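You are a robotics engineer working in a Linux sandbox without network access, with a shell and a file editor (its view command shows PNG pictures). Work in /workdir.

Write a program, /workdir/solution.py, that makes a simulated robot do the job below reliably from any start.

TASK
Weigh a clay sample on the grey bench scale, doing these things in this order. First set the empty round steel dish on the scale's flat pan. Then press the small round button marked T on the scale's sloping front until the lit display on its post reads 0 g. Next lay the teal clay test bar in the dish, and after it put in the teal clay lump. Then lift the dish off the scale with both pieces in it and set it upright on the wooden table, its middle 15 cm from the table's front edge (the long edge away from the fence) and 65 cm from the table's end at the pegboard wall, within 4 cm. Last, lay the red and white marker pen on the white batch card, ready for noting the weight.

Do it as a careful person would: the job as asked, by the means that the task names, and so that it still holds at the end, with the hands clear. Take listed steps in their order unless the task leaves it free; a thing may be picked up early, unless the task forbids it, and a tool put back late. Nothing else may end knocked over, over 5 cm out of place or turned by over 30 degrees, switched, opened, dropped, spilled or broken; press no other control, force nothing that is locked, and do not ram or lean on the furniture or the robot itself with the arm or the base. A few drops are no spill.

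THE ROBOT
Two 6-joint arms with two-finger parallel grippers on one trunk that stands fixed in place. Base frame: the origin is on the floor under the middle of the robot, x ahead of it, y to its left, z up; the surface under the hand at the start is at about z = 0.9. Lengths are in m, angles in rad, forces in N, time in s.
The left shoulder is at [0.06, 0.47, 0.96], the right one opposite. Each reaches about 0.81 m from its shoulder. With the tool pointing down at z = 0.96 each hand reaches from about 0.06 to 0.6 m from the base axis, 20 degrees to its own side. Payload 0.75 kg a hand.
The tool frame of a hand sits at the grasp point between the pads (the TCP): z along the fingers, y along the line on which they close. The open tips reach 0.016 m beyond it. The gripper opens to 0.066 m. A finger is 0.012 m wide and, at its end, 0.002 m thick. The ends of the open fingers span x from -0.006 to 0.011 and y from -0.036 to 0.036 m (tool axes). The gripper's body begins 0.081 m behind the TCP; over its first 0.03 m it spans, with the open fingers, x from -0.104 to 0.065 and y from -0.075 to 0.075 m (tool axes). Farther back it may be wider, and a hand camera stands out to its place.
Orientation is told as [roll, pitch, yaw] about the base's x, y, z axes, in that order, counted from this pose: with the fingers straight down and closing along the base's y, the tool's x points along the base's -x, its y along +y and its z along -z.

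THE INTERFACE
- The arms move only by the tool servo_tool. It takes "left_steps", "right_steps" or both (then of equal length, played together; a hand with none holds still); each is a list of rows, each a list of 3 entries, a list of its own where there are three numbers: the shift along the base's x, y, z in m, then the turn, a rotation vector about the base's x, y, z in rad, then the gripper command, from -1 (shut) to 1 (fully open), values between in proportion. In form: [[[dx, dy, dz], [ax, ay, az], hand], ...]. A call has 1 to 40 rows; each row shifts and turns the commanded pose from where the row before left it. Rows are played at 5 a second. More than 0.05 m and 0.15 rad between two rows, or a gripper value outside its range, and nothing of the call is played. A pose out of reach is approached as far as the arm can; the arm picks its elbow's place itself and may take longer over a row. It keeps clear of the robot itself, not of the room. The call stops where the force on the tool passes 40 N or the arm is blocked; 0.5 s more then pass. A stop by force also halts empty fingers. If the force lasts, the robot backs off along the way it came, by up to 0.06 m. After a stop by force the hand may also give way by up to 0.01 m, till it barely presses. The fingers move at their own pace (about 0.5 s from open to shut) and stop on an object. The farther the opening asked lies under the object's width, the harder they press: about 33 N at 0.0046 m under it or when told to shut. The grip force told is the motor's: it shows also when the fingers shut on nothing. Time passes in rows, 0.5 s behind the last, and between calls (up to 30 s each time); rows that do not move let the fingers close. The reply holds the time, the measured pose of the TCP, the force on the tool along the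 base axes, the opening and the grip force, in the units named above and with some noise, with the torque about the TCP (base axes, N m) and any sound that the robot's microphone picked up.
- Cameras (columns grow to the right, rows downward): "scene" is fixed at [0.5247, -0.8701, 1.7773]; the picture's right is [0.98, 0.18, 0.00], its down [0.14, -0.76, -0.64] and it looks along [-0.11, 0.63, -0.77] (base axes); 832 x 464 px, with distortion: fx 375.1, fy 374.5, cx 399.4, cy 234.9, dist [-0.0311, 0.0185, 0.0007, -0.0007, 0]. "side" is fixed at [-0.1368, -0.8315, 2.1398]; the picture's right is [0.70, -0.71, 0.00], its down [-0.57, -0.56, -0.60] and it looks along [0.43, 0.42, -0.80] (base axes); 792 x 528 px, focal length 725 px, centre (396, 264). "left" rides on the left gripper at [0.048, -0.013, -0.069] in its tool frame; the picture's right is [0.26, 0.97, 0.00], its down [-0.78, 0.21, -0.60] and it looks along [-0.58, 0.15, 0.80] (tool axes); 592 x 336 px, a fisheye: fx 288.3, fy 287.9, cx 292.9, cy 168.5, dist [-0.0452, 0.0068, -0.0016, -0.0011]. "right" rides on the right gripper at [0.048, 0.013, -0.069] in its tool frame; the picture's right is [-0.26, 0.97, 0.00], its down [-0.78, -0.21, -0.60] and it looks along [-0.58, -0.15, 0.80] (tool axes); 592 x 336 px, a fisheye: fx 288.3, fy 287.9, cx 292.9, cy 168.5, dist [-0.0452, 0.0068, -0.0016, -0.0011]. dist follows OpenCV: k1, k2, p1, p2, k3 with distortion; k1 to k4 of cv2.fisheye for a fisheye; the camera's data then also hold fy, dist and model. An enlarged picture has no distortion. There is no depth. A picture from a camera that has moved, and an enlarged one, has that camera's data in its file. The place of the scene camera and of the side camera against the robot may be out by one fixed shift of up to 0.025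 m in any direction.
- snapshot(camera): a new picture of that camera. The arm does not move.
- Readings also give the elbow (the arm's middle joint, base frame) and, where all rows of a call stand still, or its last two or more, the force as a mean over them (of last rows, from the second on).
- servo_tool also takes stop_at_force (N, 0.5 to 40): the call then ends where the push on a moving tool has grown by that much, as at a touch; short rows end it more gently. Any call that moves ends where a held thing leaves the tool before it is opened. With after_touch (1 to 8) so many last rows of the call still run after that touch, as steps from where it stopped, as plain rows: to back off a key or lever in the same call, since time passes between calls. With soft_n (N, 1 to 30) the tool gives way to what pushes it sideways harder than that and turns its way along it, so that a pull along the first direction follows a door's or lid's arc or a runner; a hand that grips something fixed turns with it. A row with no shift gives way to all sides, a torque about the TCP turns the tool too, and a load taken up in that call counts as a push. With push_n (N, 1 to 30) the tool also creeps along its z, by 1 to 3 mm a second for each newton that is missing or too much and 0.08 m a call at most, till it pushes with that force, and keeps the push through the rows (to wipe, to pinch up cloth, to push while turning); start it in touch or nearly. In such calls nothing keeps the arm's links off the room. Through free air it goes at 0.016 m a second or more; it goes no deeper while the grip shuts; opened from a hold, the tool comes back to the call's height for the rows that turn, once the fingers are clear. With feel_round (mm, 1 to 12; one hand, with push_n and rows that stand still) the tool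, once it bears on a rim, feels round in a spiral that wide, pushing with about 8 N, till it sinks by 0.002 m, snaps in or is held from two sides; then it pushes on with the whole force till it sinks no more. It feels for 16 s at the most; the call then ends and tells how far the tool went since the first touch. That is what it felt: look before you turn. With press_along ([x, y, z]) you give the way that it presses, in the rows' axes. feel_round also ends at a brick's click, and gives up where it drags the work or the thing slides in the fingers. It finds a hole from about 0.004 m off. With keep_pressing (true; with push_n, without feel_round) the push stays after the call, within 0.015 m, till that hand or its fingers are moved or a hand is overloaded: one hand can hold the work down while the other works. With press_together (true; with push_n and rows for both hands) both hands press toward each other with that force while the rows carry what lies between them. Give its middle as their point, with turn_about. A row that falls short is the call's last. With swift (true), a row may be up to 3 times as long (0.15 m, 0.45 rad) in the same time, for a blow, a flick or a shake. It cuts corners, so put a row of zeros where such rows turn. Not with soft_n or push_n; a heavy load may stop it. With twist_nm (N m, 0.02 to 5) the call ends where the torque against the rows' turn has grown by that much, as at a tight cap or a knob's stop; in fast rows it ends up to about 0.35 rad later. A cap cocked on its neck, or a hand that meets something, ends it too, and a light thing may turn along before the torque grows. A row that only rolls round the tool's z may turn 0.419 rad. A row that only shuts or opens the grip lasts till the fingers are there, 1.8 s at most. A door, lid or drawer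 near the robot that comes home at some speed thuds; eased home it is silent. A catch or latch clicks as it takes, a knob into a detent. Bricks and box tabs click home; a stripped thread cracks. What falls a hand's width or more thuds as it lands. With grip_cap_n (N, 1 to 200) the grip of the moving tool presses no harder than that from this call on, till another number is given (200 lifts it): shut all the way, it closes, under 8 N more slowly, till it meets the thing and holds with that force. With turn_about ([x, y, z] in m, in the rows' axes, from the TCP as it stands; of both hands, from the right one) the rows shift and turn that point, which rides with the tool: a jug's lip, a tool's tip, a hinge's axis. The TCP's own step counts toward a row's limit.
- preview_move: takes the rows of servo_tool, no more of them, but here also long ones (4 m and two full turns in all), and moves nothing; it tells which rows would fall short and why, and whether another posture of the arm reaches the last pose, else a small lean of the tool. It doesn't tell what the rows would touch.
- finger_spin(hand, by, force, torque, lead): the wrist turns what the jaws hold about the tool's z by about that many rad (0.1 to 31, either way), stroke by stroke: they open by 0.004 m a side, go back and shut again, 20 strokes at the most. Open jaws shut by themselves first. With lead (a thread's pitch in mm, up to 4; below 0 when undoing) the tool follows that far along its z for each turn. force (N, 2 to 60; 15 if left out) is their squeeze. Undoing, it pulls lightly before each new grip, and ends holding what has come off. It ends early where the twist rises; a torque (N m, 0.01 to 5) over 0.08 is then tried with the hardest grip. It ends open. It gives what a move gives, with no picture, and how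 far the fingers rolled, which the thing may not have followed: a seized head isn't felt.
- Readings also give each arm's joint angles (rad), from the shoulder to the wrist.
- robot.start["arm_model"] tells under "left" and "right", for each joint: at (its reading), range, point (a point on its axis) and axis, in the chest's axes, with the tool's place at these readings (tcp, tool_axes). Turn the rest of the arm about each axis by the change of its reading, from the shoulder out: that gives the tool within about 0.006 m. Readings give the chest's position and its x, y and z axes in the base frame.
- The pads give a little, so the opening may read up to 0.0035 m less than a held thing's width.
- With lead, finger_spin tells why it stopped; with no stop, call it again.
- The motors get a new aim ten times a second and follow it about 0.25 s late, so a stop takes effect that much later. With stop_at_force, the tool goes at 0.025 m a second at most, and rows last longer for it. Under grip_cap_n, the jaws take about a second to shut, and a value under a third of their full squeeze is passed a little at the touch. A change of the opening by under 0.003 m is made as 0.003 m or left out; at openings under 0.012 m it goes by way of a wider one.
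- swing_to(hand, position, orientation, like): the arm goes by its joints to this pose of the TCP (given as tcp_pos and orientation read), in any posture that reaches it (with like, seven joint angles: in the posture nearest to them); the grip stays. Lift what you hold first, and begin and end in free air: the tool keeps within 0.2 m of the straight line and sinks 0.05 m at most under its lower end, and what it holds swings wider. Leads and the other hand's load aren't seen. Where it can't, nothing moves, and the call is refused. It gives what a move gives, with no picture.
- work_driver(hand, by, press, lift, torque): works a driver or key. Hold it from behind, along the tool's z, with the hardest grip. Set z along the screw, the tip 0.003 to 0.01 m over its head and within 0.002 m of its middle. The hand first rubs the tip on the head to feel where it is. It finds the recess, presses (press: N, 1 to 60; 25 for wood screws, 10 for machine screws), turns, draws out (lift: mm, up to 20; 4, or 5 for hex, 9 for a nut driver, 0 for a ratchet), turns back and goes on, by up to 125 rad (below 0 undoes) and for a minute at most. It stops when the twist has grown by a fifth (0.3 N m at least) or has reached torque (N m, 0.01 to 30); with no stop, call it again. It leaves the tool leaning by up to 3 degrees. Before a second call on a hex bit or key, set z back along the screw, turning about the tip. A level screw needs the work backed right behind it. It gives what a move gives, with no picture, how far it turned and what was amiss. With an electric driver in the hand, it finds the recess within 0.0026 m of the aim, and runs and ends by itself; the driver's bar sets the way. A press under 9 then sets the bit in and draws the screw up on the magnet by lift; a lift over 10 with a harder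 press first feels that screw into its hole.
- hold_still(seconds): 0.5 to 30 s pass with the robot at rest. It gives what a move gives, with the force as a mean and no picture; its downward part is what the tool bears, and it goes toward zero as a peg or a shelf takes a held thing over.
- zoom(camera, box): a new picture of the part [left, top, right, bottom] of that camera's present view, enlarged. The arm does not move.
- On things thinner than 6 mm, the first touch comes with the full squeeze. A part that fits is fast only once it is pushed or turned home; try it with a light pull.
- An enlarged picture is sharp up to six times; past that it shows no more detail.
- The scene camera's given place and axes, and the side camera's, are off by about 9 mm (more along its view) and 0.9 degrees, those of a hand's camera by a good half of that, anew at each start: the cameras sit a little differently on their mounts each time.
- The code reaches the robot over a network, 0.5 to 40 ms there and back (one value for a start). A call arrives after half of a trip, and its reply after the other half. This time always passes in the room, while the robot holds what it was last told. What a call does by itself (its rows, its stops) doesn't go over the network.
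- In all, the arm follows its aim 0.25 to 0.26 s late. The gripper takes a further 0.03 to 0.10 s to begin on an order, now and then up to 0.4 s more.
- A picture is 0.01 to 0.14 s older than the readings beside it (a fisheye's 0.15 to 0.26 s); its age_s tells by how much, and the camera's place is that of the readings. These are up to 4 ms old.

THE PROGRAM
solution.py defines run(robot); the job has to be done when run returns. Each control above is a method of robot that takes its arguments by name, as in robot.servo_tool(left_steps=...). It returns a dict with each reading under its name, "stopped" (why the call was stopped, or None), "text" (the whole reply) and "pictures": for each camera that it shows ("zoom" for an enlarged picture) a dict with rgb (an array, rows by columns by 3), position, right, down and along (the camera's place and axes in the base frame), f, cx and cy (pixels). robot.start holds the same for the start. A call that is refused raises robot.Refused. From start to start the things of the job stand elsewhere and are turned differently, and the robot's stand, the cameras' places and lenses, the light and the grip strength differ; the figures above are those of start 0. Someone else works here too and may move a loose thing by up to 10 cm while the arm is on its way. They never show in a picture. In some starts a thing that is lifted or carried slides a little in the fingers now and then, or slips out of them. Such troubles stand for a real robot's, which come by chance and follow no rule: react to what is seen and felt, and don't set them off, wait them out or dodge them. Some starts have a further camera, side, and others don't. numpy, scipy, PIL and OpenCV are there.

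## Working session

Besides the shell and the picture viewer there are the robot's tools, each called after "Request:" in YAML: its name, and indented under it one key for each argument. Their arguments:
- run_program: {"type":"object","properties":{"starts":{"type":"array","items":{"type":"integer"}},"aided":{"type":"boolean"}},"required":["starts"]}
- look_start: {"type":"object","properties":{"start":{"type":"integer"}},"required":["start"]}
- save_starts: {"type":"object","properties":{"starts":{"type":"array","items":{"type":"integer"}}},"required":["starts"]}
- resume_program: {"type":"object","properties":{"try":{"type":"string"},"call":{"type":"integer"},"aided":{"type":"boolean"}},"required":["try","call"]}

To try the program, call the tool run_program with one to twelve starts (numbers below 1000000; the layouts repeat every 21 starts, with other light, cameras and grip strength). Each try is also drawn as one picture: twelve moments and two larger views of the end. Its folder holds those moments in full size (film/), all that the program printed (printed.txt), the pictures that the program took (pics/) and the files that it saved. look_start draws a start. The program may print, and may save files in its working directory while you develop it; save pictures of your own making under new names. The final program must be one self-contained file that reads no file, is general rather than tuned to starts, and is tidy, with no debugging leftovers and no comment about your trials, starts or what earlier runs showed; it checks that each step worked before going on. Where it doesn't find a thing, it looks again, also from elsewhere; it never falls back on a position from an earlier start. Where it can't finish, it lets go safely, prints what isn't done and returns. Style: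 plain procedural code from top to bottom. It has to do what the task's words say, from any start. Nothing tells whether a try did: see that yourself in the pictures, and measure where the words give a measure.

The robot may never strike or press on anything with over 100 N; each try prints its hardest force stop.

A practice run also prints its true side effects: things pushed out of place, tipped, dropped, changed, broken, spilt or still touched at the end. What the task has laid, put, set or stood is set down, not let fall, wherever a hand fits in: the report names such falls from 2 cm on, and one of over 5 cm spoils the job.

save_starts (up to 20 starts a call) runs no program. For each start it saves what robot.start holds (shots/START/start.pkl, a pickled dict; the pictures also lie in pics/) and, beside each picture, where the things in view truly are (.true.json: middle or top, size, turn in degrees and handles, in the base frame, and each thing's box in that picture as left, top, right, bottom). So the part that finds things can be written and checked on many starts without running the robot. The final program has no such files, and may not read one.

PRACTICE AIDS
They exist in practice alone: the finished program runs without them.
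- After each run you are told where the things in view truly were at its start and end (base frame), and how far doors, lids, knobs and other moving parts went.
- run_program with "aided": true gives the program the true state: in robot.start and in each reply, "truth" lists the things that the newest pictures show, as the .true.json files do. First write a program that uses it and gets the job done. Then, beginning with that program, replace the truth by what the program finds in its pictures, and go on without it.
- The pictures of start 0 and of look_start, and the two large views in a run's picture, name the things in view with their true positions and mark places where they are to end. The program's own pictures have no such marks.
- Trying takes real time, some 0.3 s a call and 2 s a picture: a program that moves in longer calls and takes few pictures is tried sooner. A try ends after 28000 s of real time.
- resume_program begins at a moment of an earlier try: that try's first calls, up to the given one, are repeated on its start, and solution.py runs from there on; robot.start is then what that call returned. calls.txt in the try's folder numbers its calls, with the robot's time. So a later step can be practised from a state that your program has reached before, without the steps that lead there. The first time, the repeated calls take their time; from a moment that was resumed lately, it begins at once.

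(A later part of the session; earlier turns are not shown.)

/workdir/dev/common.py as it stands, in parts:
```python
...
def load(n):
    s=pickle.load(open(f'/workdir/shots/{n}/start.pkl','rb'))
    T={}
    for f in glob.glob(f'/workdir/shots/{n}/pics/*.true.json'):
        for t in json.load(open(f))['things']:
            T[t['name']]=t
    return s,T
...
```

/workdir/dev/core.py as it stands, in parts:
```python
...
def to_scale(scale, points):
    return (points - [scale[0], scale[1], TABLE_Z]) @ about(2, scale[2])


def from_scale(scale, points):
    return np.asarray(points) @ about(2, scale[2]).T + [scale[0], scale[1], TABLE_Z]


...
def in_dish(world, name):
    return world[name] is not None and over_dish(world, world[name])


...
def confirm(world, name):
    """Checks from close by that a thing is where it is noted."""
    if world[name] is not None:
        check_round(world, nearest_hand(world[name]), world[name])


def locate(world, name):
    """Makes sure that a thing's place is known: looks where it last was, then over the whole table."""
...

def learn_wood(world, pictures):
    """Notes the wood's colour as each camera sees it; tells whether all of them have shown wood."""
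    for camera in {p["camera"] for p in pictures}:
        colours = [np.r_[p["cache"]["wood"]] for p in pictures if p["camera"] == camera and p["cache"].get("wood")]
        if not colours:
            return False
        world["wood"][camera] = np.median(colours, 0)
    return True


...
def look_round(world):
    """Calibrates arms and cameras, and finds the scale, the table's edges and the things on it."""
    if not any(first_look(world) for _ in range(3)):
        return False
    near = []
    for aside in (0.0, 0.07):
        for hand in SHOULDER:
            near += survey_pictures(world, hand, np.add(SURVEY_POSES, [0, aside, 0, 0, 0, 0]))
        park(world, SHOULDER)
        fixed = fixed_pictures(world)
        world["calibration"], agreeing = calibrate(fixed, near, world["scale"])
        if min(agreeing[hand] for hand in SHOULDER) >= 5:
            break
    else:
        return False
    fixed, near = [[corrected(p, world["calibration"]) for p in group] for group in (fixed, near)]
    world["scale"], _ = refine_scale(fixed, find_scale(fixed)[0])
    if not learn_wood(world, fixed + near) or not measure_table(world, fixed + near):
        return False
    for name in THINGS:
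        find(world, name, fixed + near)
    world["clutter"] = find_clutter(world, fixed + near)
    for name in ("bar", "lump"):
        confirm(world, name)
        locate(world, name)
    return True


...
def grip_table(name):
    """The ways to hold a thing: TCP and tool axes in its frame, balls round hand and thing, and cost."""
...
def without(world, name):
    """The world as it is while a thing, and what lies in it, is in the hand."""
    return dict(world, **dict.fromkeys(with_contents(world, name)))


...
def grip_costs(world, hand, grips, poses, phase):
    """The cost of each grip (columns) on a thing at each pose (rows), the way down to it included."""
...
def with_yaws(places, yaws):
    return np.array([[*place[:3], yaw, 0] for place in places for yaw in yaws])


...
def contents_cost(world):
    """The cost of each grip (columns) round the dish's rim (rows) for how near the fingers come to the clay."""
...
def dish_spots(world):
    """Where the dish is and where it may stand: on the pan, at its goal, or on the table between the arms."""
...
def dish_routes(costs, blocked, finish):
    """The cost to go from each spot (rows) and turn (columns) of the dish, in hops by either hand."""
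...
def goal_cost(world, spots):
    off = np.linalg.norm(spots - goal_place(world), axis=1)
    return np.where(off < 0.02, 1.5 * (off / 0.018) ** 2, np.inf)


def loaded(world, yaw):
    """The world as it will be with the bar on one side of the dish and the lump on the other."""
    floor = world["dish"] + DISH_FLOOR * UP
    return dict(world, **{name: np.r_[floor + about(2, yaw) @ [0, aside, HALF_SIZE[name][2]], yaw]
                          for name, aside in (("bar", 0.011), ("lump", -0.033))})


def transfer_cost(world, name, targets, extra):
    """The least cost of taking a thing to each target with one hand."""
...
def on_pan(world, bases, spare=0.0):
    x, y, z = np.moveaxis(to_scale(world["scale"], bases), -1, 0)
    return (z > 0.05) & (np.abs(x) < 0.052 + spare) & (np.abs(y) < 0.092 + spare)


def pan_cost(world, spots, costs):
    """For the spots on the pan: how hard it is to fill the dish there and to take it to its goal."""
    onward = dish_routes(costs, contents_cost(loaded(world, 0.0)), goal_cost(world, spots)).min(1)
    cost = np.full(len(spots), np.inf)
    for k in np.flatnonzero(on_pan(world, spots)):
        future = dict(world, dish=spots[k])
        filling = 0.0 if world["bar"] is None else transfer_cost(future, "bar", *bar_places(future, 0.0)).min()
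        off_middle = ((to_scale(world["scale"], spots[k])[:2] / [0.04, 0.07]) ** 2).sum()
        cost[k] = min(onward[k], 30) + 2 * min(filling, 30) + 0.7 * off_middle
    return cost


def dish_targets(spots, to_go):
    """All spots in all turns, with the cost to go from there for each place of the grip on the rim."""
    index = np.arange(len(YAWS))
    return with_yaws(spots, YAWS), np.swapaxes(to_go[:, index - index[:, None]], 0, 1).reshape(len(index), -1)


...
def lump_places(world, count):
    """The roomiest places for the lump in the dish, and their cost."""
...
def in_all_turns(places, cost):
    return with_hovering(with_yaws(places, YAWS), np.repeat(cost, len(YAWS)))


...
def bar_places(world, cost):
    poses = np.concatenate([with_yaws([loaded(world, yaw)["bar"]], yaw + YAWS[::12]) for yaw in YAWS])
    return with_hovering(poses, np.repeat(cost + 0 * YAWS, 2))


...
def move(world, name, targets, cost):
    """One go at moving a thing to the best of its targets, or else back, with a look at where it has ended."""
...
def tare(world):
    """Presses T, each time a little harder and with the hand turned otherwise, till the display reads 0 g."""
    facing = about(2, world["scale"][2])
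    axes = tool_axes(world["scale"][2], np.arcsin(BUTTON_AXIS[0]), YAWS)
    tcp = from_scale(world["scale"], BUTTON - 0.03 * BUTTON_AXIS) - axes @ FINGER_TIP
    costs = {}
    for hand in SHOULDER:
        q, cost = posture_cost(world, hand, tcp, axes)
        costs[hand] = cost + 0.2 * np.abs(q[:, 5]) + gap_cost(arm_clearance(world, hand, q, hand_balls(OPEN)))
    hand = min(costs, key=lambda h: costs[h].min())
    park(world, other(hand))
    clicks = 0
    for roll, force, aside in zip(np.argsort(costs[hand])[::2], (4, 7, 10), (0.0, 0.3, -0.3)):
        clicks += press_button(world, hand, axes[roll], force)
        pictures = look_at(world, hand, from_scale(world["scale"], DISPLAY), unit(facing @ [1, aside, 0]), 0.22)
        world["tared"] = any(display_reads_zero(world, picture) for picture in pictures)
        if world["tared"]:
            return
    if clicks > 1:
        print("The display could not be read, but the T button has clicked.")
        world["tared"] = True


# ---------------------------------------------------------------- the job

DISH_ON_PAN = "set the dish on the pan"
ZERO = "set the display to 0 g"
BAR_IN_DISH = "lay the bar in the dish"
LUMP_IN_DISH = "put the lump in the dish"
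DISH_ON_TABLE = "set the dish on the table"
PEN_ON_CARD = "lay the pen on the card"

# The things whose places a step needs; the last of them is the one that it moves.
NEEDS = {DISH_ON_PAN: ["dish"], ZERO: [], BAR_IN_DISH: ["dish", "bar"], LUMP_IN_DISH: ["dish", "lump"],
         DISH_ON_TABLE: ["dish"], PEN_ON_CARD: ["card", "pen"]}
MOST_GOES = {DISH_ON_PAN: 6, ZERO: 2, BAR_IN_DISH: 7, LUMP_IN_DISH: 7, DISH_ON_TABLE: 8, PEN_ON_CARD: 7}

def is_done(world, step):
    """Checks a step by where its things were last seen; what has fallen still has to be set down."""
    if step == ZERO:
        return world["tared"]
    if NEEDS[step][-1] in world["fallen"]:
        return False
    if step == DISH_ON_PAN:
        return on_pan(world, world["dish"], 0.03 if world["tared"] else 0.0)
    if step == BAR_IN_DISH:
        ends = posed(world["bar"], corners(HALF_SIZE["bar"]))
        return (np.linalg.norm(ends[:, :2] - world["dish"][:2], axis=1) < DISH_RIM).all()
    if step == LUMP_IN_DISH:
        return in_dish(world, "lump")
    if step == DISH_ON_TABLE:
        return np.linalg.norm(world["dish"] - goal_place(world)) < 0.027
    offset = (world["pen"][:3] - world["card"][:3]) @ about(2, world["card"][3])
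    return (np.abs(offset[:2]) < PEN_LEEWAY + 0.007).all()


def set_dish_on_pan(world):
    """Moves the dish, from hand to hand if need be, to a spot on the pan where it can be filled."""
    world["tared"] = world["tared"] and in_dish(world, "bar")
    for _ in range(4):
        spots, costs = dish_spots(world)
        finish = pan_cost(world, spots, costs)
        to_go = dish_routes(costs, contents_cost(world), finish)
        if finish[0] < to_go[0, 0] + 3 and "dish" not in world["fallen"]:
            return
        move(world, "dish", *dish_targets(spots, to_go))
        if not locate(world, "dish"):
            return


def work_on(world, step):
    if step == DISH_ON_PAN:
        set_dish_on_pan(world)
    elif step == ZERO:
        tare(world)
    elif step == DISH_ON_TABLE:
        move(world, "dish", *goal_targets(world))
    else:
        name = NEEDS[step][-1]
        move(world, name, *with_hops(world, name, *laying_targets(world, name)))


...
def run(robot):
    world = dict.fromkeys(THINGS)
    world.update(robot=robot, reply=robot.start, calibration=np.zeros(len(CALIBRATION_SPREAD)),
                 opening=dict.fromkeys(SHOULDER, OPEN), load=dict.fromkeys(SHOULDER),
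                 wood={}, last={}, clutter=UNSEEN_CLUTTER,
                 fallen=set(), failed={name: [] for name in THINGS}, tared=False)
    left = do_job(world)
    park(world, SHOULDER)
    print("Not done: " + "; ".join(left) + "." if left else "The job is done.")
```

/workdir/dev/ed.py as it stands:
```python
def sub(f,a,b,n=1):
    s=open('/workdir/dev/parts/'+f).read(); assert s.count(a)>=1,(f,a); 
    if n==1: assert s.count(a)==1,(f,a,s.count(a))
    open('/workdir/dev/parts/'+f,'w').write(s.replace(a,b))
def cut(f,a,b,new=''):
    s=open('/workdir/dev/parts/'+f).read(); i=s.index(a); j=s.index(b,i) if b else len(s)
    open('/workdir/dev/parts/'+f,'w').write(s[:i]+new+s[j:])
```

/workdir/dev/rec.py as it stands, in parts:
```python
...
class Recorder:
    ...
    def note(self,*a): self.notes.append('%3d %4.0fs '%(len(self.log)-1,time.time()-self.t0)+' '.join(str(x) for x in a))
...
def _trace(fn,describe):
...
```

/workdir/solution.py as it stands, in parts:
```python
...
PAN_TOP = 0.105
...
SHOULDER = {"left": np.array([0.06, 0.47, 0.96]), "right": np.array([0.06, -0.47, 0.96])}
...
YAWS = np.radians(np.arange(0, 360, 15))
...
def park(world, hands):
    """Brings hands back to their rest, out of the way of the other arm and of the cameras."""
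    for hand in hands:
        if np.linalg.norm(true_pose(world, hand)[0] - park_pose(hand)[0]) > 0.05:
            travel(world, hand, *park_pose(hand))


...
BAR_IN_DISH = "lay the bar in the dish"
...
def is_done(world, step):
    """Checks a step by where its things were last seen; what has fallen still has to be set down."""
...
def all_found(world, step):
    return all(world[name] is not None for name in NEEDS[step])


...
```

```bash
cd /workdir/dev; sed -n 1,75p core.py; grep -n "^def \|^# ---" core.py | sed -n 1,90p; ls ../runs | tr '\n' ' '
```

```text
"""Weighs a clay sample on the bench scale, then lays the marker pen on the batch card.

The job itself is at the end of the file. All that is known of the room is kept in one dict, world.
A thing's pose is (x, y, z, yaw) in the base frame, with a cant as a fifth figure where it is held.
"""
import itertools

import cv2
import numpy as np
from scipy.spatial.transform import Rotation

# ---------------------------------------------------------------- sizes of the things (m)

TABLE_Z, TABLE_DEPTH, TABLE_LENGTH = 0.9, 0.73, 1.6
FRAME_GAP, FRAME_TOP = 0.045, 1.07  # the metal frame that stands past the table's free end
GOAL_FROM_FRONT, GOAL_FROM_END = 0.15, 0.65
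OPEN = 0.066

# The scale's own frame lies on the table under the middle of the pan; x runs towards the post.
PAN_TOP = 0.105
SCALE_BOXES = [((-0.2, -0.159, 0.0), (0.13, 0.159, PAN_TOP)),
               ((0.128, -0.015, 0.0), (0.158, 0.015, 0.33)),
               ((0.124, -0.09, 0.322), (0.16, 0.09, 0.42))]
BUTTON = np.array([-0.165, -0.06, 0.066])
BUTTON_AXIS = np.array([0.51, 0.0, -0.86])
DISPLAY = np.array([0.126, 0.0, 0.377])

THINGS = ("dish", "bar", "lump", "pen", "card")
DISH_HEIGHT, DISH_RIM, DISH_FOOT = 0.042, 0.0735, 0.065
DISH_FLOOR, DISH_SLOPE = 0.0135, 0.34  # the height at which things lie in it, and its wall's lean
HALF_SIZE = {"bar": np.array([0.05, 0.015, 0.0125]), "lump": np.array([0.022, 0.018, 0.009]),
             "pen": np.array([0.0675, 0.009, 0.009]), "card": np.array([0.0635, 0.038, 0.001])}

# ---------------------------------------------------------------- arm kinematics

SHOULDER = {"left": np.array([0.06, 0.47, 0.96]), "right": np.array([0.06, -0.47, 0.96])}
JOINT_SIGN = {"left": np.array([-1.0, 1, 1, -1, 1, -1]), "right": np.ones(6)}
UPPER_ARM, UPPER_BEND, FOREARM, TOOL_LENGTH = 0.3059, 0.1974, 0.300, 0.200
JOINT_LOW = np.array([-1.6, -1.75, 0.035, -2.95, 0.25, -2.95])
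JOINT_HIGH = np.array([1.6, 1.19, 2.9, 2.95, 2.13, 2.95])
WRIST_REACH = 0.599
EASY_REACH = 0.572  # on a straighter arm, the joints' friction reads as a large force
DOWN = np.diag([-1.0, 1.0, -1.0])
UP = np.array([0.0, 0.0, 1.0])
YAWS = np.radians(np.arange(0, 360, 15))
RING = np.stack([np.cos(YAWS), np.sin(YAWS), 0 * YAWS], 1)


def unit(v):
    return v / (np.linalg.norm(v, axis=-1, keepdims=True) + 1e-12)


def turn(vector):
    """Rotation matrices from rotation vectors."""
    vector = np.asarray(vector, float)
    return Rotation.from_rotvec(vector.reshape(-1, 3)).as_matrix().reshape(vector.shape + (3,))


def turn_vector(matrix):
    return Rotation.from_matrix(matrix).as_rotvec()


def about(axis, angle):
    """Rotation matrices about the x (0), y (1) or z (2) axis."""
    matrix = np.zeros(np.shape(angle) + (3, 3))
    i, j = (axis + 1) % 3, (axis + 2) % 3
    matrix[..., axis, axis] = 1
    matrix[..., i, i] = matrix[..., j, j] = np.cos(angle)
    matrix[..., j, i] = np.sin(angle)
    matrix[..., i, j] = -np.sin(angle)
    return matrix


def rotate(matrix, vector):
    return np.einsum("...ij,...j->...i", matrix, vector)
12:# ---------------------------------------------------------------- sizes of the things (m)
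34:# ---------------------------------------------------------------- arm kinematics
49:def unit(v):
53:def turn(vector):
59:def turn_vector(matrix):
63:def about(axis, angle):
74:def rotate(matrix, vector):
78:def arm_pose(hand, q):
87:def arm_joints(hand, tcp, axes):
103:def read_joints(reply, hand):
111:def tool_axes(heading, tilt, roll):
116:# ---------------------------------------------------------------- pictures
118:def camera_axes(picture):
122:def placed(picture, position, axes):
126:def project(picture, points):
149:def in_picture(picture, pixels, border=2):
154:def sample(image, pixels):
164:def plane_grid(low, high, step, z):
170:def top_view(picture, grid):
179:def hit_plane(origin, rays, z):
183:def chroma(image):
189:def disc(diameter):
193:def grown(mask, diameter):
197:def shrunk(mask, diameter):
201:def edge_field(picture, blur):
213:def edge_fit(picture, points, tangents, blur):
221:def outline(lines, spacing):
232:def rectangle(x0, x1, y0, y1, z):
236:def box_lines(low, high):
241:def posed(poses, points):
246:def pose_grid(*ranges):
250:def best_near(score, pose, steps, rounds):
259:# ---------------------------------------------------------------- finding the scale
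261:def to_scale(scale, points):
265:def from_scale(scale, points):
269:def hidden_by_scale(eye, points, scale, margin):
283:def scale_outline(eye):
297:def scale_score(pictures, near, blur, strictness, poses):
308:def refine_scale(pictures, scale):
316:def search_scale(picture):
329:def find_scale(pictures):
333:# ---------------------------------------------------------------- calibration on the wood's grain
347:def corrected(picture, calibration):
359:def mount_shift(pictures):
382:def wood_colour(view, region):
393:def wood_mask(view, wood):
400:def grain(view, mask, band):
412:def table_wood(picture, scale, radius):
422:def grain_map(picture, scale):
429:def grain_rays(picture, scale):
438:def on_map(layer, points):
442:def slide_onto_grain(origin, rays, seen, layer, change, rounds):
461:def match_grain(picture, rays, seen, fixed, layers, wide):
488:def match_misses(matches, calibration):
500:def fit_calibration(matches, calibration, expected):
515:def calibrate(far_pictures, hand_pictures, scale):
540:# ---------------------------------------------------------------- keeping clear
542:def hand_balls(opening):
558:def box_distance(points, low, high):
564:def scale_distance(scale, points, sunk=0.0):
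573:def thing_distance(name, pose, points):
579:def wall_radius(height):
583:def dish_distance(base, points):
590:def room_distance(world, points, ignore=()):
608:def ball_clearance(world, tcp, axes, balls, ignore=()):
613:def arm_clearance(world, hand, q, balls, ignore=()):
621:def joint_offsets(world, hand):
625:def within_limits(world, hand, q):
630:def reach(world, hand, tcp, axes):
636:def beyond(value, start, scale):
640:def posture_cost(world, hand, tcp, axes):
649:def raised(hand, tcp, axes, rise, inward=0.0):
661:def leg(hand, start, end, level):
672:def keeps_clear(gaps, wanted):
679:def free_path(world, hand, start, end, balls, level):
704:def park_pose(hand):
708:# ---------------------------------------------------------------- finding things in pictures
713:def rod(x0, x1, radius):
718:def corners(half):
731:def clear_of_robot(world, picture):
750:def colour_masks(world, picture):
770:def in_sight(world, picture, points):
780:def plane_colours(world, picture, grid):
794:def fused_colours(world, pictures, grid):
803:def silhouette(points, eye, grid):
811:def narrow_way(points):
818:def fit_shape(world, pictures, name, pose):
854:def shape_guesses(world, pictures, name, low, high, floor):
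881:def search_areas(world, name, near=None, radius=0.0):
895:def over_dish(world, point):
003_start8 004_start2 005_start0 005_start1 005_start10 005_start12 005_start15 005_start20 005_start22 005_start3 005_start30 005_start37 005_start4 005_start5 006_start11 006_start13 006_start14 006_start16 006_start17 006_start18 006_start19 006_start2 006_start6 006_start7 006_start8 006_start9 007_start0 008_start2 008_start8 009_start1 009_start12 009_start6 009_start8 010_start8 011_start22 011_start33 011_start6 011_start8 012_start2 012_start8 013_start8 014_start8 015_start8 016_start2 017_start8 018_start2 019_start0 019_start4 019_start7 019_start8 020_start0 020_start11 020_start14 020_start17 020_start20 020_start4 020_start7 020_start8 021_start0 021_start1 021_start10 021_start14 021_start17 021_start2 021_start3 021_start4 021_start5 021_start6 021_start7 021_start9 022_start214 022_start215 022_start217 022_start218 022_start221 022_start222 022_start223 022_start225 022_start226 022_start228 022_start229 022_start230 024_start10 024_start13 024_start222 024_start223 024_start225 024_start226 024_start900000 024_start900002 024_start900003 024_start900005 024_start900013 024_start900019 025_start10 025_start17 025_start214 025_start221 025_start226 025_start3 026_start5001 026_start5002 026_start5003 026_start5004 026_start5005 026_start5006 026_start5007 026_start5008 026_start5009 026_start5010 026_start5011 026_start5012 027_start5002 027_start5009 033_start5002 033_start5009 033_start6017 033_start6028 033_start6047 033_start6065 033_start6075 033_start6085 034_start7001 034_start7002 034_start7003 034_start7004 034_start7005 034_start7006 034_start7007 034_start7008 034_start7009 034_start7010 034_start7011 034_start7012 035_start7010 
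```

```bash
cd /workdir/dev; sed -n 540,707p core.py; cat > t86.py <<'E'
from common import *
import core as C, sys, time
W=pickle.load(open('/workdir/runs/035_start7010/worlds.pkl','rb'))
w=[x for x in W if x[1]=='choose_move' and x[2][0]=='bar'][0][3]
print(w['scale'],w['dish'],w['bar'])
for x in (-0.06,-0.04,-0.02,0,0.025,0.05):
    row=[]
    for y in (0.09,0.05,0.0,-0.05,-0.09):
        v=dict(w,dish=C.from_scale(w['scale'],[x,y,C.PAN_TOP]))
        bar=C.transfer_cost(v,'bar',*C.bar_places(v,0.0)).min()
        take=[C.grip_costs(C.without(v,'dish'),h,C.grip_table('dish'),C.with_yaws([v['dish']],C.YAWS),'take').min() for h in C.SHOULDER]
        row.append('%5.1f (%4.1f %4.1f)'%(bar,*take))
    print(x,' | '.join(row))
E
OMP_NUM_THREADS=1 python t86.py
```

```text
# ---------------------------------------------------------------- keeping clear

def hand_balls(opening):
    """Balls (x, y, z, radius) in the tool's frame that cover the fingers, the gripper and the wrist."""
    balls = []
    for side in (-1, 1):
        for z, back, front, radius in [(0.0135, -0.002, 0.008, 0.0025), (0.005, -0.002, 0.009, 0.0035),
                                       (-0.007, -0.004, 0.012, 0.0055), (-0.02, -0.006, 0.015, 0.008),
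                                       (-0.035, -0.008, 0.017, 0.0115), (-0.052, -0.011, 0.017, 0.015),
                                       (-0.07, -0.012, 0.012, 0.015)]:
            balls += [(x, side * (opening / 2 + radius), z, radius) for x in (back, (back + front) / 2, front)]
    balls += [(x, y, -0.09, 0.012) for x in (-0.02, 0.02) for y in (-0.065, -0.04, 0.04, 0.065)]
    balls += [(0.052, y, -0.076, 0.015) for y in (-0.013, 0.013)]
    balls += [(x, y, z, 0.016) for x, z in ((-0.097, -0.107), (-0.074, -0.116)) for y in (-0.011, 0.011)]
    balls += [(0, 0, -0.115, 0.04), (0, 0, -0.16, 0.035), (0, 0, -0.2, 0.04)]
    return np.array(balls)


def box_distance(points, low, high):
    x, y, z = [np.abs(points[..., k] - (low[k] + high[k]) / 2) - (high[k] - low[k]) / 2 for k in range(3)]
    outside = np.sqrt(np.maximum(x, 0) ** 2 + np.maximum(y, 0) ** 2 + np.maximum(z, 0) ** 2)
    return outside + np.minimum(np.maximum(np.maximum(x, y), z), 0)


def scale_distance(scale, points, sunk=0.0):
    """Distance to the scale, with its body counted lower by so much."""
    local = to_scale(scale, points)
    post, display = [box_distance(local, *box) for box in SCALE_BOXES[1:]]
    local = local + sunk * UP
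    slope = np.minimum((BUTTON - local) @ BUTTON_AXIS - 0.002, box_distance(local, (-0.12, -0.2, 0), (0.2, 0.2, 0.2)))
    return np.minimum(np.maximum(box_distance(local, *SCALE_BOXES[0]), slope), np.minimum(post, display))


def thing_distance(name, pose, points):
    local = (points - pose[:3]) @ about(2, pose[3])
    rounding = HALF_SIZE[name][2] if name == "lump" else 0.0
    return box_distance(local, rounding - HALF_SIZE[name], HALF_SIZE[name] - rounding) - rounding


def wall_radius(height):
    return DISH_RIM - (DISH_HEIGHT - height) * np.tan(DISH_SLOPE)


def dish_distance(base, points):
    radius = np.hypot(points[..., 0] - base[0], points[..., 1] - base[1])
    height = points[..., 2] - base[2]
    level = np.clip(height - (wall_radius(height) - radius) * np.sin(2 * DISH_SLOPE) / 2, 0, DISH_HEIGHT)
    return np.hypot(radius - wall_radius(level), height - level) - 0.0015


def room_distance(world, points, ignore=()):
    """Distance from points to the nearest thing that is known to be there."""
    frame = np.maximum(points[..., 1] - (world["end"] - TABLE_LENGTH - FRAME_GAP), points[..., 2] - FRAME_TOP)
    nearest = np.minimum(world["end"] - points[..., 1], frame)
    if "table" not in ignore:
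        nearest = np.minimum(nearest, points[..., 2] - TABLE_Z)
    nearest = np.minimum(nearest, scale_distance(world["scale"], points, 0.015 * ("pan" in ignore)))
    if "dish" not in ignore and world["dish"] is not None:
        nearest = np.minimum(nearest, dish_distance(world["dish"], points))
    for name in ("bar", "lump", "pen"):
        if name not in ignore and world[name] is not None:
            nearest = np.minimum(nearest, thing_distance(name, world[name], points))
    for x, y, radius, height in world["clutter"]:
        aside = np.hypot(points[..., 0] - x, points[..., 1] - y) - radius
        nearest = np.minimum(nearest, np.maximum(aside, points[..., 2] - TABLE_Z - height))
    return nearest


def ball_clearance(world, tcp, axes, balls, ignore=()):
    points = tcp[..., None, :] + balls[..., :3] @ np.swapaxes(axes, -1, -2)
    return (room_distance(world, points.reshape(-1, 3), ignore).reshape(points.shape[:-1]) - balls[..., 3]).min(-1)


def arm_clearance(world, hand, q, balls, ignore=()):
    """Least gap between the room and the hand's balls or the forearm."""
    tcp, axes, elbow = arm_pose(hand, q)
    wrist = tcp - TOOL_LENGTH * axes[..., 2]
    forearm = elbow[..., None, :] + np.linspace(0.2, 0.85, 4)[:, None] * (wrist - elbow)[..., None, :]
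    return np.minimum(ball_clearance(world, tcp, axes, balls, ignore), room_distance(world, forearm).min(-1) - 0.04)


def joint_offsets(world, hand):
    return world["calibration"][CALIBRATION[hand]][:6]


def within_limits(world, hand, q):
    motors = q - joint_offsets(world, hand)
    return ((motors > JOINT_LOW) & (motors < JOINT_HIGH)).all(-1)


def reach(world, hand, tcp, axes):
    """True joint angles for true tool poses, whether the arm can take them, and its stretch."""
    q, stretch = arm_joints(hand, tcp, axes)
    return q, (stretch < WRIST_REACH) & (stretch > 0.2) & within_limits(world, hand, q), stretch


def beyond(value, start, scale):
    return (np.maximum(value - start, 0) / scale) ** 2


def posture_cost(world, hand, tcp, axes):
    """Joint angles, and a cost that grows towards the arm's limits and is infinite past them."""
    q, possible, stretch = reach(world, hand, tcp, axes)
    cost = beyond(stretch, 0.54, 0.05) + beyond(stretch, EASY_REACH, 0.01) + beyond(-stretch, -0.32, 0.08)
    cost += beyond(-q[..., 4], -0.75, 0.35) + beyond(q[..., 4], 1.9, 0.2)
    cost += beyond(np.abs(q[..., 3]), 1.0, 0.8) + beyond(np.abs(q[..., 5]), 1.8, 0.9)
    return q, np.where(possible & (stretch < WRIST_REACH - 0.004), cost, np.inf)


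def raised(hand, tcp, axes, rise, inward=0.0):
    """The TCP higher up, at first in the fingers' plane, and drawn in so far that the arm does not straighten."""
    closing = axes[..., 1]
    slant = -closing * [1, 1, 0] * closing[..., 2:] / np.maximum(1 - closing[..., 2:] ** 2, 0.5)
    shift = rise * UP + min(rise, 0.03) * slant
    wrist = tcp - TOOL_LENGTH * axes[..., 2] - SHOULDER[hand]
    limit = np.maximum(np.linalg.norm(wrist, axis=-1, keepdims=True) - 0.4 * max(rise - 0.025, 0), EASY_REACH)
    allowed = np.sqrt(np.maximum(limit ** 2 - (wrist + shift)[..., 2:] ** 2, 0.01))
    outward = (wrist + shift) * [1, 1, 0]
    return tcp + shift - unit(outward) * np.maximum(np.linalg.norm(outward, axis=-1, keepdims=True) - allowed, inward)


def leg(hand, start, end, level):
    """A straight path in the joints; if level, changed so that the tool turns about the vertical only."""
    path = np.linspace(start, end, 17)
    if level:
        tcp, axes, _ = arm_pose(hand, path[1:])
        m = axes @ axes[-1].T
        upright = about(2, np.arctan2(m[:, 1, 0] - m[:, 0, 1], m[:, 0, 0] + m[:, 1, 1])) @ axes[-1]
        path[1:] = arm_joints(hand, tcp + TOOL_LENGTH * (upright - axes)[..., 2], upright)[0]
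    return path


def keeps_clear(gaps, wanted):
    """Whether a path keeps the wanted gap, leaving out the way off its start and on to its end."""
    part = np.linspace(0, 1, len(gaps))
    needed = np.minimum(min(gaps[0], wanted) + 0.1 * part, min(gaps[-1], wanted) + 0.1 * (1 - part))
    return (gaps >= np.minimum(needed, wanted) - 0.002).all()


def free_path(world, hand, start, end, balls, level):
    """The corners of a clear joint path, by way of raised and drawn-in poses if need be; or None."""
    def eased(q, rise, inward):
        tcp, axes, _ = arm_pose(hand, q)
        q, possible, _ = reach(world, hand, raised(hand, tcp, axes, rise, inward), axes)
        return [q] if possible else []

    routes = [[start, end]]
    for rise, inward in [(0.04, 0), (0.08, 0.02), (0.12, 0.02), (0.12, 0.07), (0.06, 0.1), (0.17, 0.1),
                         (0.12, 0.18), (0.2, 0.2)]:
        first, last = eased(start, rise, inward), eased(end, rise, inward)
        routes += [[start] + via + [end] for via in (first, last, first + last)]
    if not level:
        home = reach(world, hand, *park_pose(hand))[0]
        routes += [route[:2] + [home] + route[2:] for route in routes if len(route) == 4] + [[start, home, end]]
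    paths = [np.concatenate([leg(hand, a, b, level) for a, b in zip(route, route[1:])]) for route in routes]
    gaps = [arm_clearance(world, hand, path, balls) for path in paths]
    for wanted in (0.04, 0.025, 0.012):
        for route, path, gap in zip(routes, paths, gaps):
            smooth = np.abs(np.diff(path, axis=0)).max() < 0.6 and within_limits(world, hand, path[3:]).all()
            if keeps_clear(gap, wanted) and (smooth or not level):
                return route
    return None


def park_pose(hand):
    return SHOULDER[hand] + [0.19, 0.0, 0.18], DOWN


[ 0.623 -0.053  0.005] [ 0.587 -0.125  1.005] [ 0.587 -0.389  0.912  1.77 ]
-0.06  13.9 ( 0.0  0.5) |   6.6 ( 0.1  0.0) |   3.0 ( 1.9  0.0) |   2.2 ( inf  0.0) |   2.0 ( inf  0.0)
-0.04   inf ( 0.0  2.5) |   9.1 ( 0.3  0.2) |   4.1 ( inf  0.0) |   2.8 ( inf  0.0) |   2.1 ( inf  0.0)
-0.02   inf ( 0.1  inf) |  14.0 ( 0.8  0.6) |   6.4 ( inf  0.0) |   3.1 ( inf  0.0) |   2.7 ( inf  0.0)
0   inf ( 0.4  inf) |   inf ( 4.5  3.3) |   9.5 ( inf  0.2) |   4.6 ( inf  0.0) |   3.0 ( inf  0.0)
0.025   inf ( 2.8  inf) |   inf ( inf  inf) |   inf ( inf  1.0) |   8.1 ( inf  0.1) |   4.9 ( inf  0.0)
0.05   inf ( inf  inf) |   inf ( inf  inf) |   inf ( inf  inf) |   inf ( inf  0.5) |   8.3 ( inf  0.1)
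```

```bash
cd /workdir/dev; cp -r parts parts_v5; grep -ln "def pan_cost\|def set_dish_on_pan\|def look_round" parts/*; cat ed.py; grep -h "has_moved.*True" ../runs/0[12][0-9]_*/notes.txt ../runs/03*/notes.txt 2>/dev/null | awk '{print $6}' | sort | uniq -c
python - <<'E'
# when and what was shifted without the robot, in all traced runs
import glob,pickle,numpy as np,sys
sys.path.insert(0,'.')
for path in sorted(glob.glob('/workdir/runs/0[23]*/log.pkl')):
    try: log=pickle.load(open(path,'rb'))
    except Exception as e: continue
    last={}; 
    for n,(fn,kw,r) in enumerate(log):
        for t in r.get('truth',[]) or []:
            nm=t['name']
            if nm not in('clay test bar','clay lump','marker pen','batch card','steel parts dish'): continue
            c=np.array(t['centre'])
            if nm in last:
                m,p=last[nm]
                shut=any(min(log[i][2].get('left_width',1),log[i][2].get('right_width',1))<0.04 and max(log[i][2].get('left_gripper_force',0),log[i][2].get('right_gripper_force',0))>5 and min(log[i][2].get('left_width',1),log[i][2].get('right_width',1))>0.001 for i in range(m,n+1))
                if np.linalg.norm(c-p)>0.015 and not shut: print(path[14:-8],m,n,nm,p,c)
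            last[nm]=(n,c)
E
```

```text
parts/70_survey.py
parts/80_plan.py
parts/90_job.py
def sub(f,a,b,n=1):
    s=open('/workdir/dev/parts/'+f).read(); assert s.count(a)>=1,(f,a); 
    if n==1: assert s.count(a)==1,(f,a,s.count(a))
    open('/workdir/dev/parts/'+f,'w').write(s.replace(a,b))
def cut(f,a,b,new=''):
    s=open('/workdir/dev/parts/'+f).read(); i=s.index(a); j=s.index(b,i) if b else len(s)
    open('/workdir/dev/parts/'+f,'w').write(s[:i]+new+s[j:])
      1 ('bar',
      2 ('card',
      8 ('dish',
      2 ('pen',
020_start17 56 57 steel parts dish [0.755 0.325 0.921] [0.734 0.276 0.921]
020_start4 86 87 steel parts dish [ 0.364 -0.094  0.921] [ 0.38  -0.148  0.921]
020_start4 87 88 steel parts dish [ 0.38  -0.148  0.921] [ 0.387 -0.17   0.921]
020_start7 78 79 steel parts dish [ 0.592 -0.052  1.033] [ 0.584 -0.032  1.026]
020_start8 75 76 steel parts dish [ 0.481 -0.053  1.026] [ 0.467 -0.041  1.026]
021_start0 126 127 batch card [ 0.693 -0.532  0.901] [ 0.702 -0.582  0.901]
021_start14 95 96 steel parts dish [ 0.307 -0.107  0.921] [ 0.342 -0.063  0.921]
021_start17 60 61 steel parts dish [0.755 0.325 0.921] [0.811 0.341 0.921]
021_start3 59 60 steel parts dish [0.656 0.272 0.921] [0.708 0.31  0.921]
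021_start4 209 210 clay test bar [ 0.644 -0.14   1.038] [ 0.651 -0.123  1.031]
021_start6 59 60 steel parts dish [0.596 0.263 0.921] [0.554 0.31  0.921]
021_start6 60 61 steel parts dish [0.554 0.31  0.921] [0.542 0.323 0.921]
022_start214 88 89 steel parts dish [ 0.361 -0.088  0.921] [ 0.381 -0.139  0.921]
022_start215 61 62 steel parts dish [0.656 0.178 0.921] [0.734 0.153 0.921]
022_start215 212 213 clay lump [ 0.471 -0.38   0.909] [ 0.469 -0.381  0.953]
022_start215 213 214 clay lump [ 0.469 -0.381  0.953] [ 0.473 -0.38   0.973]
022_start215 214 215 clay lump [ 0.473 -0.38   0.973] [ 0.408 -0.385  1.099]
022_start215 215 216 clay lump [ 0.408 -0.385  1.099] [ 0.426 -0.283  1.207]
022_start215 216 217 clay lump [ 0.426 -0.283  1.207] [ 0.424 -0.265  1.233]
022_start215 217 218 clay lump [ 0.424 -0.265  1.233] [ 0.511 -0.194  1.104]
022_start215 220 221 clay lump [ 0.511 -0.194  1.103] [ 0.526 -0.182  1.072]
022_start215 223 224 clay lump [ 0.528 -0.182  1.076] [ 0.538 -0.174  1.054]
022_start215 225 226 clay lump [ 0.539 -0.174  1.047] [ 0.542 -0.175  1.028]
022_start221 109 110 clay test bar [ 0.561 -0.367  0.912] [ 0.516 -0.405  0.912]
024_start900002 154 155 clay test bar [ 0.642 -0.423  0.912] [ 0.595 -0.437  0.913]
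024_start900002 155 156 clay test bar [ 0.595 -0.437  0.913] [ 0.565 -0.446  0.912]
024_start900005 117 118 clay test bar [ 0.52  -0.296  0.912] [ 0.577 -0.293  0.912]
024_start900013 107 108 steel parts dish [ 0.572 -0.019  1.026] [ 0.628 -0.079  1.026]
024_start900019 60 61 steel parts dish [0.633 0.264 0.921] [0.68  0.292 0.921]
025_start17 182 183 steel parts dish [ 0.583 -0.033  1.031] [ 0.586 -0.019  1.026]
025_start17 182 183 clay test bar [ 0.592 -0.043  1.039] [ 0.598 -0.026  1.031]
025_start226 111 112 steel parts dish [ 0.57  -0.022  1.026] [ 0.583 -0.117  1.026]
033_start6017 288 289 marker pen [ 0.69  -0.429  0.909] [ 0.638 -0.359  0.91 ]
033_start6085 292 293 marker pen [ 0.528 -0.473  0.909] [ 0.535 -0.535  0.909]
035_start7010 103 104 steel parts dish [0.36  0.186 0.921] [0.436 0.23  0.921]
```

```bash
cd /workdir/dev; python - <<'E'
from ed import *
cut('80_plan.py','def pan_cost(world, spots, costs):','def dish_targets(','''def filling_cost(world, spot):
    """How hard it is to lay the next piece of clay in the dish, were the dish at a spot."""
    future = dict(world, dish=spot)
    if in_dish(world, "bar") and world["lump"] is not None:
        future["bar"] = world["bar"] + np.r_[spot - world["dish"], 0]
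        return transfer_cost(future, "lump", *in_all_turns(*lump_places(future, 6))).min()
    return 0.0 if world["bar"] is None else transfer_cost(future, "bar", *bar_places(future, 0.0)).min()


def pan_cost(world, spots, costs):
    """For the spots on the pan: how hard it is to fill the dish there and to take it to its goal."""
    onward = dish_routes(costs, contents_cost(loaded(world, 0.0)), goal_cost(world, spots)).min(1)
    cost = np.full(len(spots), np.inf)
    for k in np.flatnonzero(on_pan(world, spots)):
        off_middle = ((to_scale(world["scale"], spots[k])[:2] / [0.04, 0.07]) ** 2).sum()
        cost[k] = min(onward[k], 30) + 2 * min(filling_cost(world, spots[k]), 30) + 0.7 * off_middle
    return cost


''')
sub('70_survey.py','''    for name in ("bar", "lump"):
        confirm(world, name)
        locate(world, name)
    return True
''','''    locate_clay(world)
    return True
''')
sub('70_survey.py','''def learn_wood(''','''def locate_clay(world):
    for name in ("bar", "lump"):
        confirm(world, name)
        locate(world, name)


def learn_wood(''')
sub('90_job.py','''        return on_pan(world, world["dish"], 0.03 if world["tared"] else 0.0)
''','''        unmoved = world["pan_spot"] is not None and np.linalg.norm(world["dish"] - world["pan_spot"]) < 0.015
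        return on_pan(world, world["dish"], 0.03 if world["tared"] else 0.0) and (unmoved or in_dish(world, "lump"))
''')
cut('90_job.py','''    world["tared"] = world["tared"] and in_dish(world, "bar")''','def work_on(','''    if world["tared"]:
        locate_clay(world)
    is_empty = world["bar"] is not None and not in_dish(world, "bar")
    for _ in range(4):
        if not locate(world, "dish") or in_dish(world, "lump"):
            return
        spots, costs = dish_spots(world)
        finish = pan_cost(world, spots, costs)
        to_go = dish_routes(costs, contents_cost(world), finish)
        if finish[0] < to_go[0, 0] + 3 and "dish" not in world["fallen"]:
            break
        move(world, "dish", *dish_targets(spots, to_go))
        world["tared"] = world["tared"] and not is_empty
    world["pan_spot"] = world["dish"]


''')
sub('90_job.py','''tared=False)''','''pan_spot=None, tared=False)''')
E
./build.sh; python lint.py core.py; grep -n "def is_done" -A45 core.py
```

```text
unused top: []
lambdas [312, 325, 326, 330, 378, 962, 1201, 1844, 478, 920, 925, 960]
1873:def is_done(world, step):
1874-    """Checks a step by where its things were last seen; what has fallen still has to be set down."""
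1875-    if step == ZERO:
1876-        return world["tared"]
1877-    if NEEDS[step][-1] in world["fallen"]:
1878-        return False
1879-    if step == DISH_ON_PAN:
1880-        unmoved = world["pan_spot"] is not None and np.linalg.norm(world["dish"] - world["pan_spot"]) < 0.015
1881-        return on_pan(world, world["dish"], 0.03 if world["tared"] else 0.0) and (unmoved or in_dish(world, "lump"))
1882-    if step == BAR_IN_DISH:
1883-        ends = posed(world["bar"], corners(HALF_SIZE["bar"]))
1884-        return (np.linalg.norm(ends[:, :2] - world["dish"][:2], axis=1) < DISH_RIM).all()
1885-    if step == LUMP_IN_DISH:
1886-        return in_dish(world, "lump")
1887-    if step == DISH_ON_TABLE:
1888-        return np.linalg.norm(world["dish"] - goal_place(world)) < 0.027
1889-    offset = (world["pen"][:3] - world["card"][:3]) @ about(2, world["card"][3])
1890-    return (np.abs(offset[:2]) < PEN_LEEWAY + 0.007).all()
1891-
1892-
1893-def set_dish_on_pan(world):
1894-    """Moves the dish, from hand to hand if need be, to a spot on the pan where it can be filled."""
1895-    if world["tared"]:
1896-        locate_clay(world)
1897-    is_empty = world["bar"] is not None and not in_dish(world, "bar")
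1898-    for _ in range(4):
1899-        if not locate(world, "dish") or in_dish(world, "lump"):
1900-            return
1901-        spots, costs = dish_spots(world)
1902-        finish = pan_cost(world, spots, costs)
1903-        to_go = dish_routes(costs, contents_cost(world), finish)
1904-        if finish[0] < to_go[0, 0] + 3 and "dish" not in world["fallen"]:
1905-            break
1906-        move(world, "dish", *dish_targets(spots, to_go))
1907-        world["tared"] = world["tared"] and not is_empty
1908-    world["pan_spot"] = world["dish"]
1909-
1910-
1911-def work_on(world, step):
1912-    if step == DISH_ON_PAN:
1913-        set_dish_on_pan(world)
1914-    elif step == ZERO:
1915-        tare(world)
1916-    elif step == DISH_ON_TABLE:
1917-        move(world, "dish", *goal_targets(world))
1918-    else:
```

```bash
cd /workdir/dev; python - <<'E'
from ed import *
sub('90_job.py','''world["pan_spot"]) < 0.015
        return on_pan(world, world["dish"], 0.03 if world["tared"] else 0.0) and (unmoved or in_dish(world, "lump"))
''','''world["pan_spot"]) < 0.02
        return unmoved and on_pan(world, world["dish"], 0.03 if world["tared"] else 0.0)
''')
cut('90_job.py','''    if world["tared"]:
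        locate_clay''','def work_on(','''    if world["tared"]:
        locate_clay(world)
    may_hold_clay = world["bar"] is None or in_dish(world, "bar")
    least_gain = 25 if may_hold_clay else 3
    for _ in range(4):
        if not locate(world, "dish"):
            return
        spots, costs = dish_spots(world)
        finish = pan_cost(world, spots, costs)
        to_go = dish_routes(costs, contents_cost(world), finish)
        if finish[0] < to_go[0, 0] + least_gain and "dish" not in world["fallen"]:
            break
        move(world, "dish", *dish_targets(spots, to_go))
        world["tared"] = world["tared"] and may_hold_clay
    world["pan_spot"] = world["dish"]


''')
sub('90_job.py','{DISH_ON_PAN: 6, ZERO: 2,','{DISH_ON_PAN: 8, ZERO: 3,')
cut('80_plan.py','''    future = dict(world, dish=spot)
    if in_dish''','def pan_cost(','''    future = dict(world, dish=spot)
    if world["bar"] is not None and not in_dish(world, "bar"):
        return transfer_cost(future, "bar", *bar_places(future, 0.0)).min()
    if world["bar"] is not None and world["lump"] is not None and not in_dish(world, "lump"):
        future["bar"] = world["bar"] + np.r_[spot - world["dish"], 0]
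        return transfer_cost(future, "lump", *in_all_turns(*lump_places(future, 6))).min()
    return 0.0


''')
E
./build.sh; python lint.py core.py
cat > t87.py <<'E'
# for every traced layout: where on the pan can a shifted dish be filled / gripped
from common import *
import core as C, sys, glob
seen=set(); tot=np.zeros(3)
for path in sorted(glob.glob('/workdir/runs/0[23][1-9]_*/worlds.pkl'),reverse=True):
    W=pickle.load(open(path,'rb'))
    ws=[x for x in W if x[1]=='choose_move' and x[2][0]=='bar']
    if not ws: continue
    w=ws[0][3]; key=int(path.split('start')[1].split('/')[0])%21
    if key in seen or 'failed' not in w or 'end' not in w: continue
    seen.add(key)
    if key%2!=int(sys.argv[1]): continue
    n=np.zeros(3); bad=[]
    here=C.to_scale(w['scale'],w['dish'])
    for r in (0.055,0.075,0.095):
        for a in C.YAWS:
            x,y=here[:2]+r*np.array([np.cos(a),np.sin(a)])
            if abs(x)>0.055 or abs(y)>0.095: continue
            v=dict(w,dish=C.from_scale(w['scale'],[x,y,C.PAN_TOP]))
            bar=C.filling_cost(v,v['dish'])
            take=min(C.grip_costs(C.without(v,'dish'),h,C.grip_table('dish'),C.with_yaws([v['dish']],C.YAWS),'take').min() for h in C.SHOULDER)
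            n+=[1,np.isinf(bar),np.isinf(take)]
            if np.isinf(take): bad.append((round(x,3),round(y,3)))
    print(key,w['scale'],here[:2],n,bad,flush=True); tot+=n
print(tot)
E
export OMP_NUM_THREADS=1 OPENBLAS_NUM_THREADS=1; (python t87.py 0 > /tmp/a.txt &  python t87.py 1 > /tmp/b.txt; wait); cat /tmp/a.txt /tmp/b.txt | sed 's/np.float64//g'
```

```text
unused top: []
lambdas [312, 325, 326, 330, 378, 962, 1201, 1846, 478, 920, 925, 960]
16 [ 0.61  -0.043 -0.005] [-0.04   0.006] [39. 17.  4.] [((0.025), (0.043)), ((0.055), (0.006)), ((0.051), (0.03)), ((0.042), (0.053))]
20 [ 0.563 -0.265  0.011] [-0.022  0.007] [39.  0.  0.] []
4 [ 0.678 -0.063 -0.011] [-0.037 -0.073] [23. 21.  8.] [((0.036), (-0.054)), ((0.028), (-0.035)), ((0.016), (-0.02)), ((0.055), (-0.048)), ((0.045), (-0.025)), ((0.03), (-0.006)), ((0.011), (0.009)), ((-0.012), (0.019))]
10 [ 0.574 -0.019 -0.005] [-0.036  0.   ] [37.  9.  0.] []
8 [ 0.513 -0.067 -0.011] [-0.044  0.043] [29.  0.  0.] []
6 [ 0.559 -0.067 -0.004] [-0.035  0.021] [36.  2.  0.] []
12 [0.511 0.027 0.02 ] [-0.041 -0.052] [27.  0.  0.] []
18 [ 0.586 -0.004  0.006] [-0.031 -0.025] [34. 15.  0.] []
[264.  64.  12.]
17 [ 0.623 -0.053  0.005] [-0.036 -0.072] [22.  3.  0.] []
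1 [ 0.546 -0.102  0.008] [-0.045  0.027] [34.  0.  0.] []
11 [ 0.56  -0.121 -0.006] [-0.045  0.054] [27.  0.  0.] []
3 [ 0.51  -0.108 -0.004] [-0.04   0.041] [32.  0.  0.] []
5 [ 0.596 -0.162 -0.009] [-0.014 -0.028] [35.  0.  0.] []
15 [ 0.46   0.04  -0.003] [-0.016 -0.051] [25.  0.  0.] []
13 [ 0.552 -0.017  0.003] [-0.038 -0.029] [34.  1.  0.] []
19 [ 0.557 -0.146  0.007] [-0.038  0.076] [22.  0.  0.] []
7 [ 0.615 -0.014 -0.012] [-0.037 -0.014] [37. 23.  4.] [((0.035), (0.006)), ((0.028), (0.024)), ((0.055), (0.011)), ((0.045), (0.034))]
[268.  27.   4.]
```

```bash
cd /workdir/dev; cat > fake.py <<'E'

# ---- development only: stand-in for a shift of the dish on the pan
_work_on=work_on
_shifted=set()
def work_on(world,step):
    _work_on(world,step)
    if step in (ZERO,BAR_IN_DISH) and step not in _shifted and all_found(world,step) and is_done(world,step):
        _shifted.add(step)
        keep={k:world[k] for k in('dish','bar')}; last=dict(world['last'])
        best=None
        for x in (0.0,0.015,0.03):
            for y in (-0.03,0.0,0.03):
                p=from_scale(world['scale'],[x,y,PAN_TOP])
                take=np.sort(np.concatenate([grip_costs(without(world,'dish'),h,grip_table('dish'),with_yaws([p],YAWS),'take').ravel() for h in SHOULDER]))[3]
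                s=min(filling_cost(world,p),40)-take
                if take<4 and (best is None or s>best[0]): best=(s,p)
        world['robot'].note('FAKE SHIFT',step,best)
        move(world,'dish',with_yaws([best[1]],YAWS),np.zeros(len(YAWS)))
        park(world,SHOULDER)
        world['robot'].note('FAKE DONE',world['dish'])
        world.update(keep); world['last']=last
    world['robot'].note('STEP',step,'tared',world['tared'])
_trace('pan_cost',lambda w,out,*a:'here %.1f best %.1f'%(out[0],out.min()))
E
./build.sh rec.py fake.py; cat build.sh; tail -5 ../solution.py
```

```text
#!/bin/bash
cd /workdir/dev; cat parts/[0-9]*.py > core.py
if [ -n "$1" ]; then cat core.py "$@" > ../solution.py; fi
        park(world,SHOULDER)
        world['robot'].note('FAKE DONE',world['dish'])
        world.update(keep); world['last']=last
    world['robot'].note('STEP',step,'tared',world['tared'])
_trace('pan_cost',lambda w,out,*a:'here %.1f best %.1f'%(out[0],out.min()))
```

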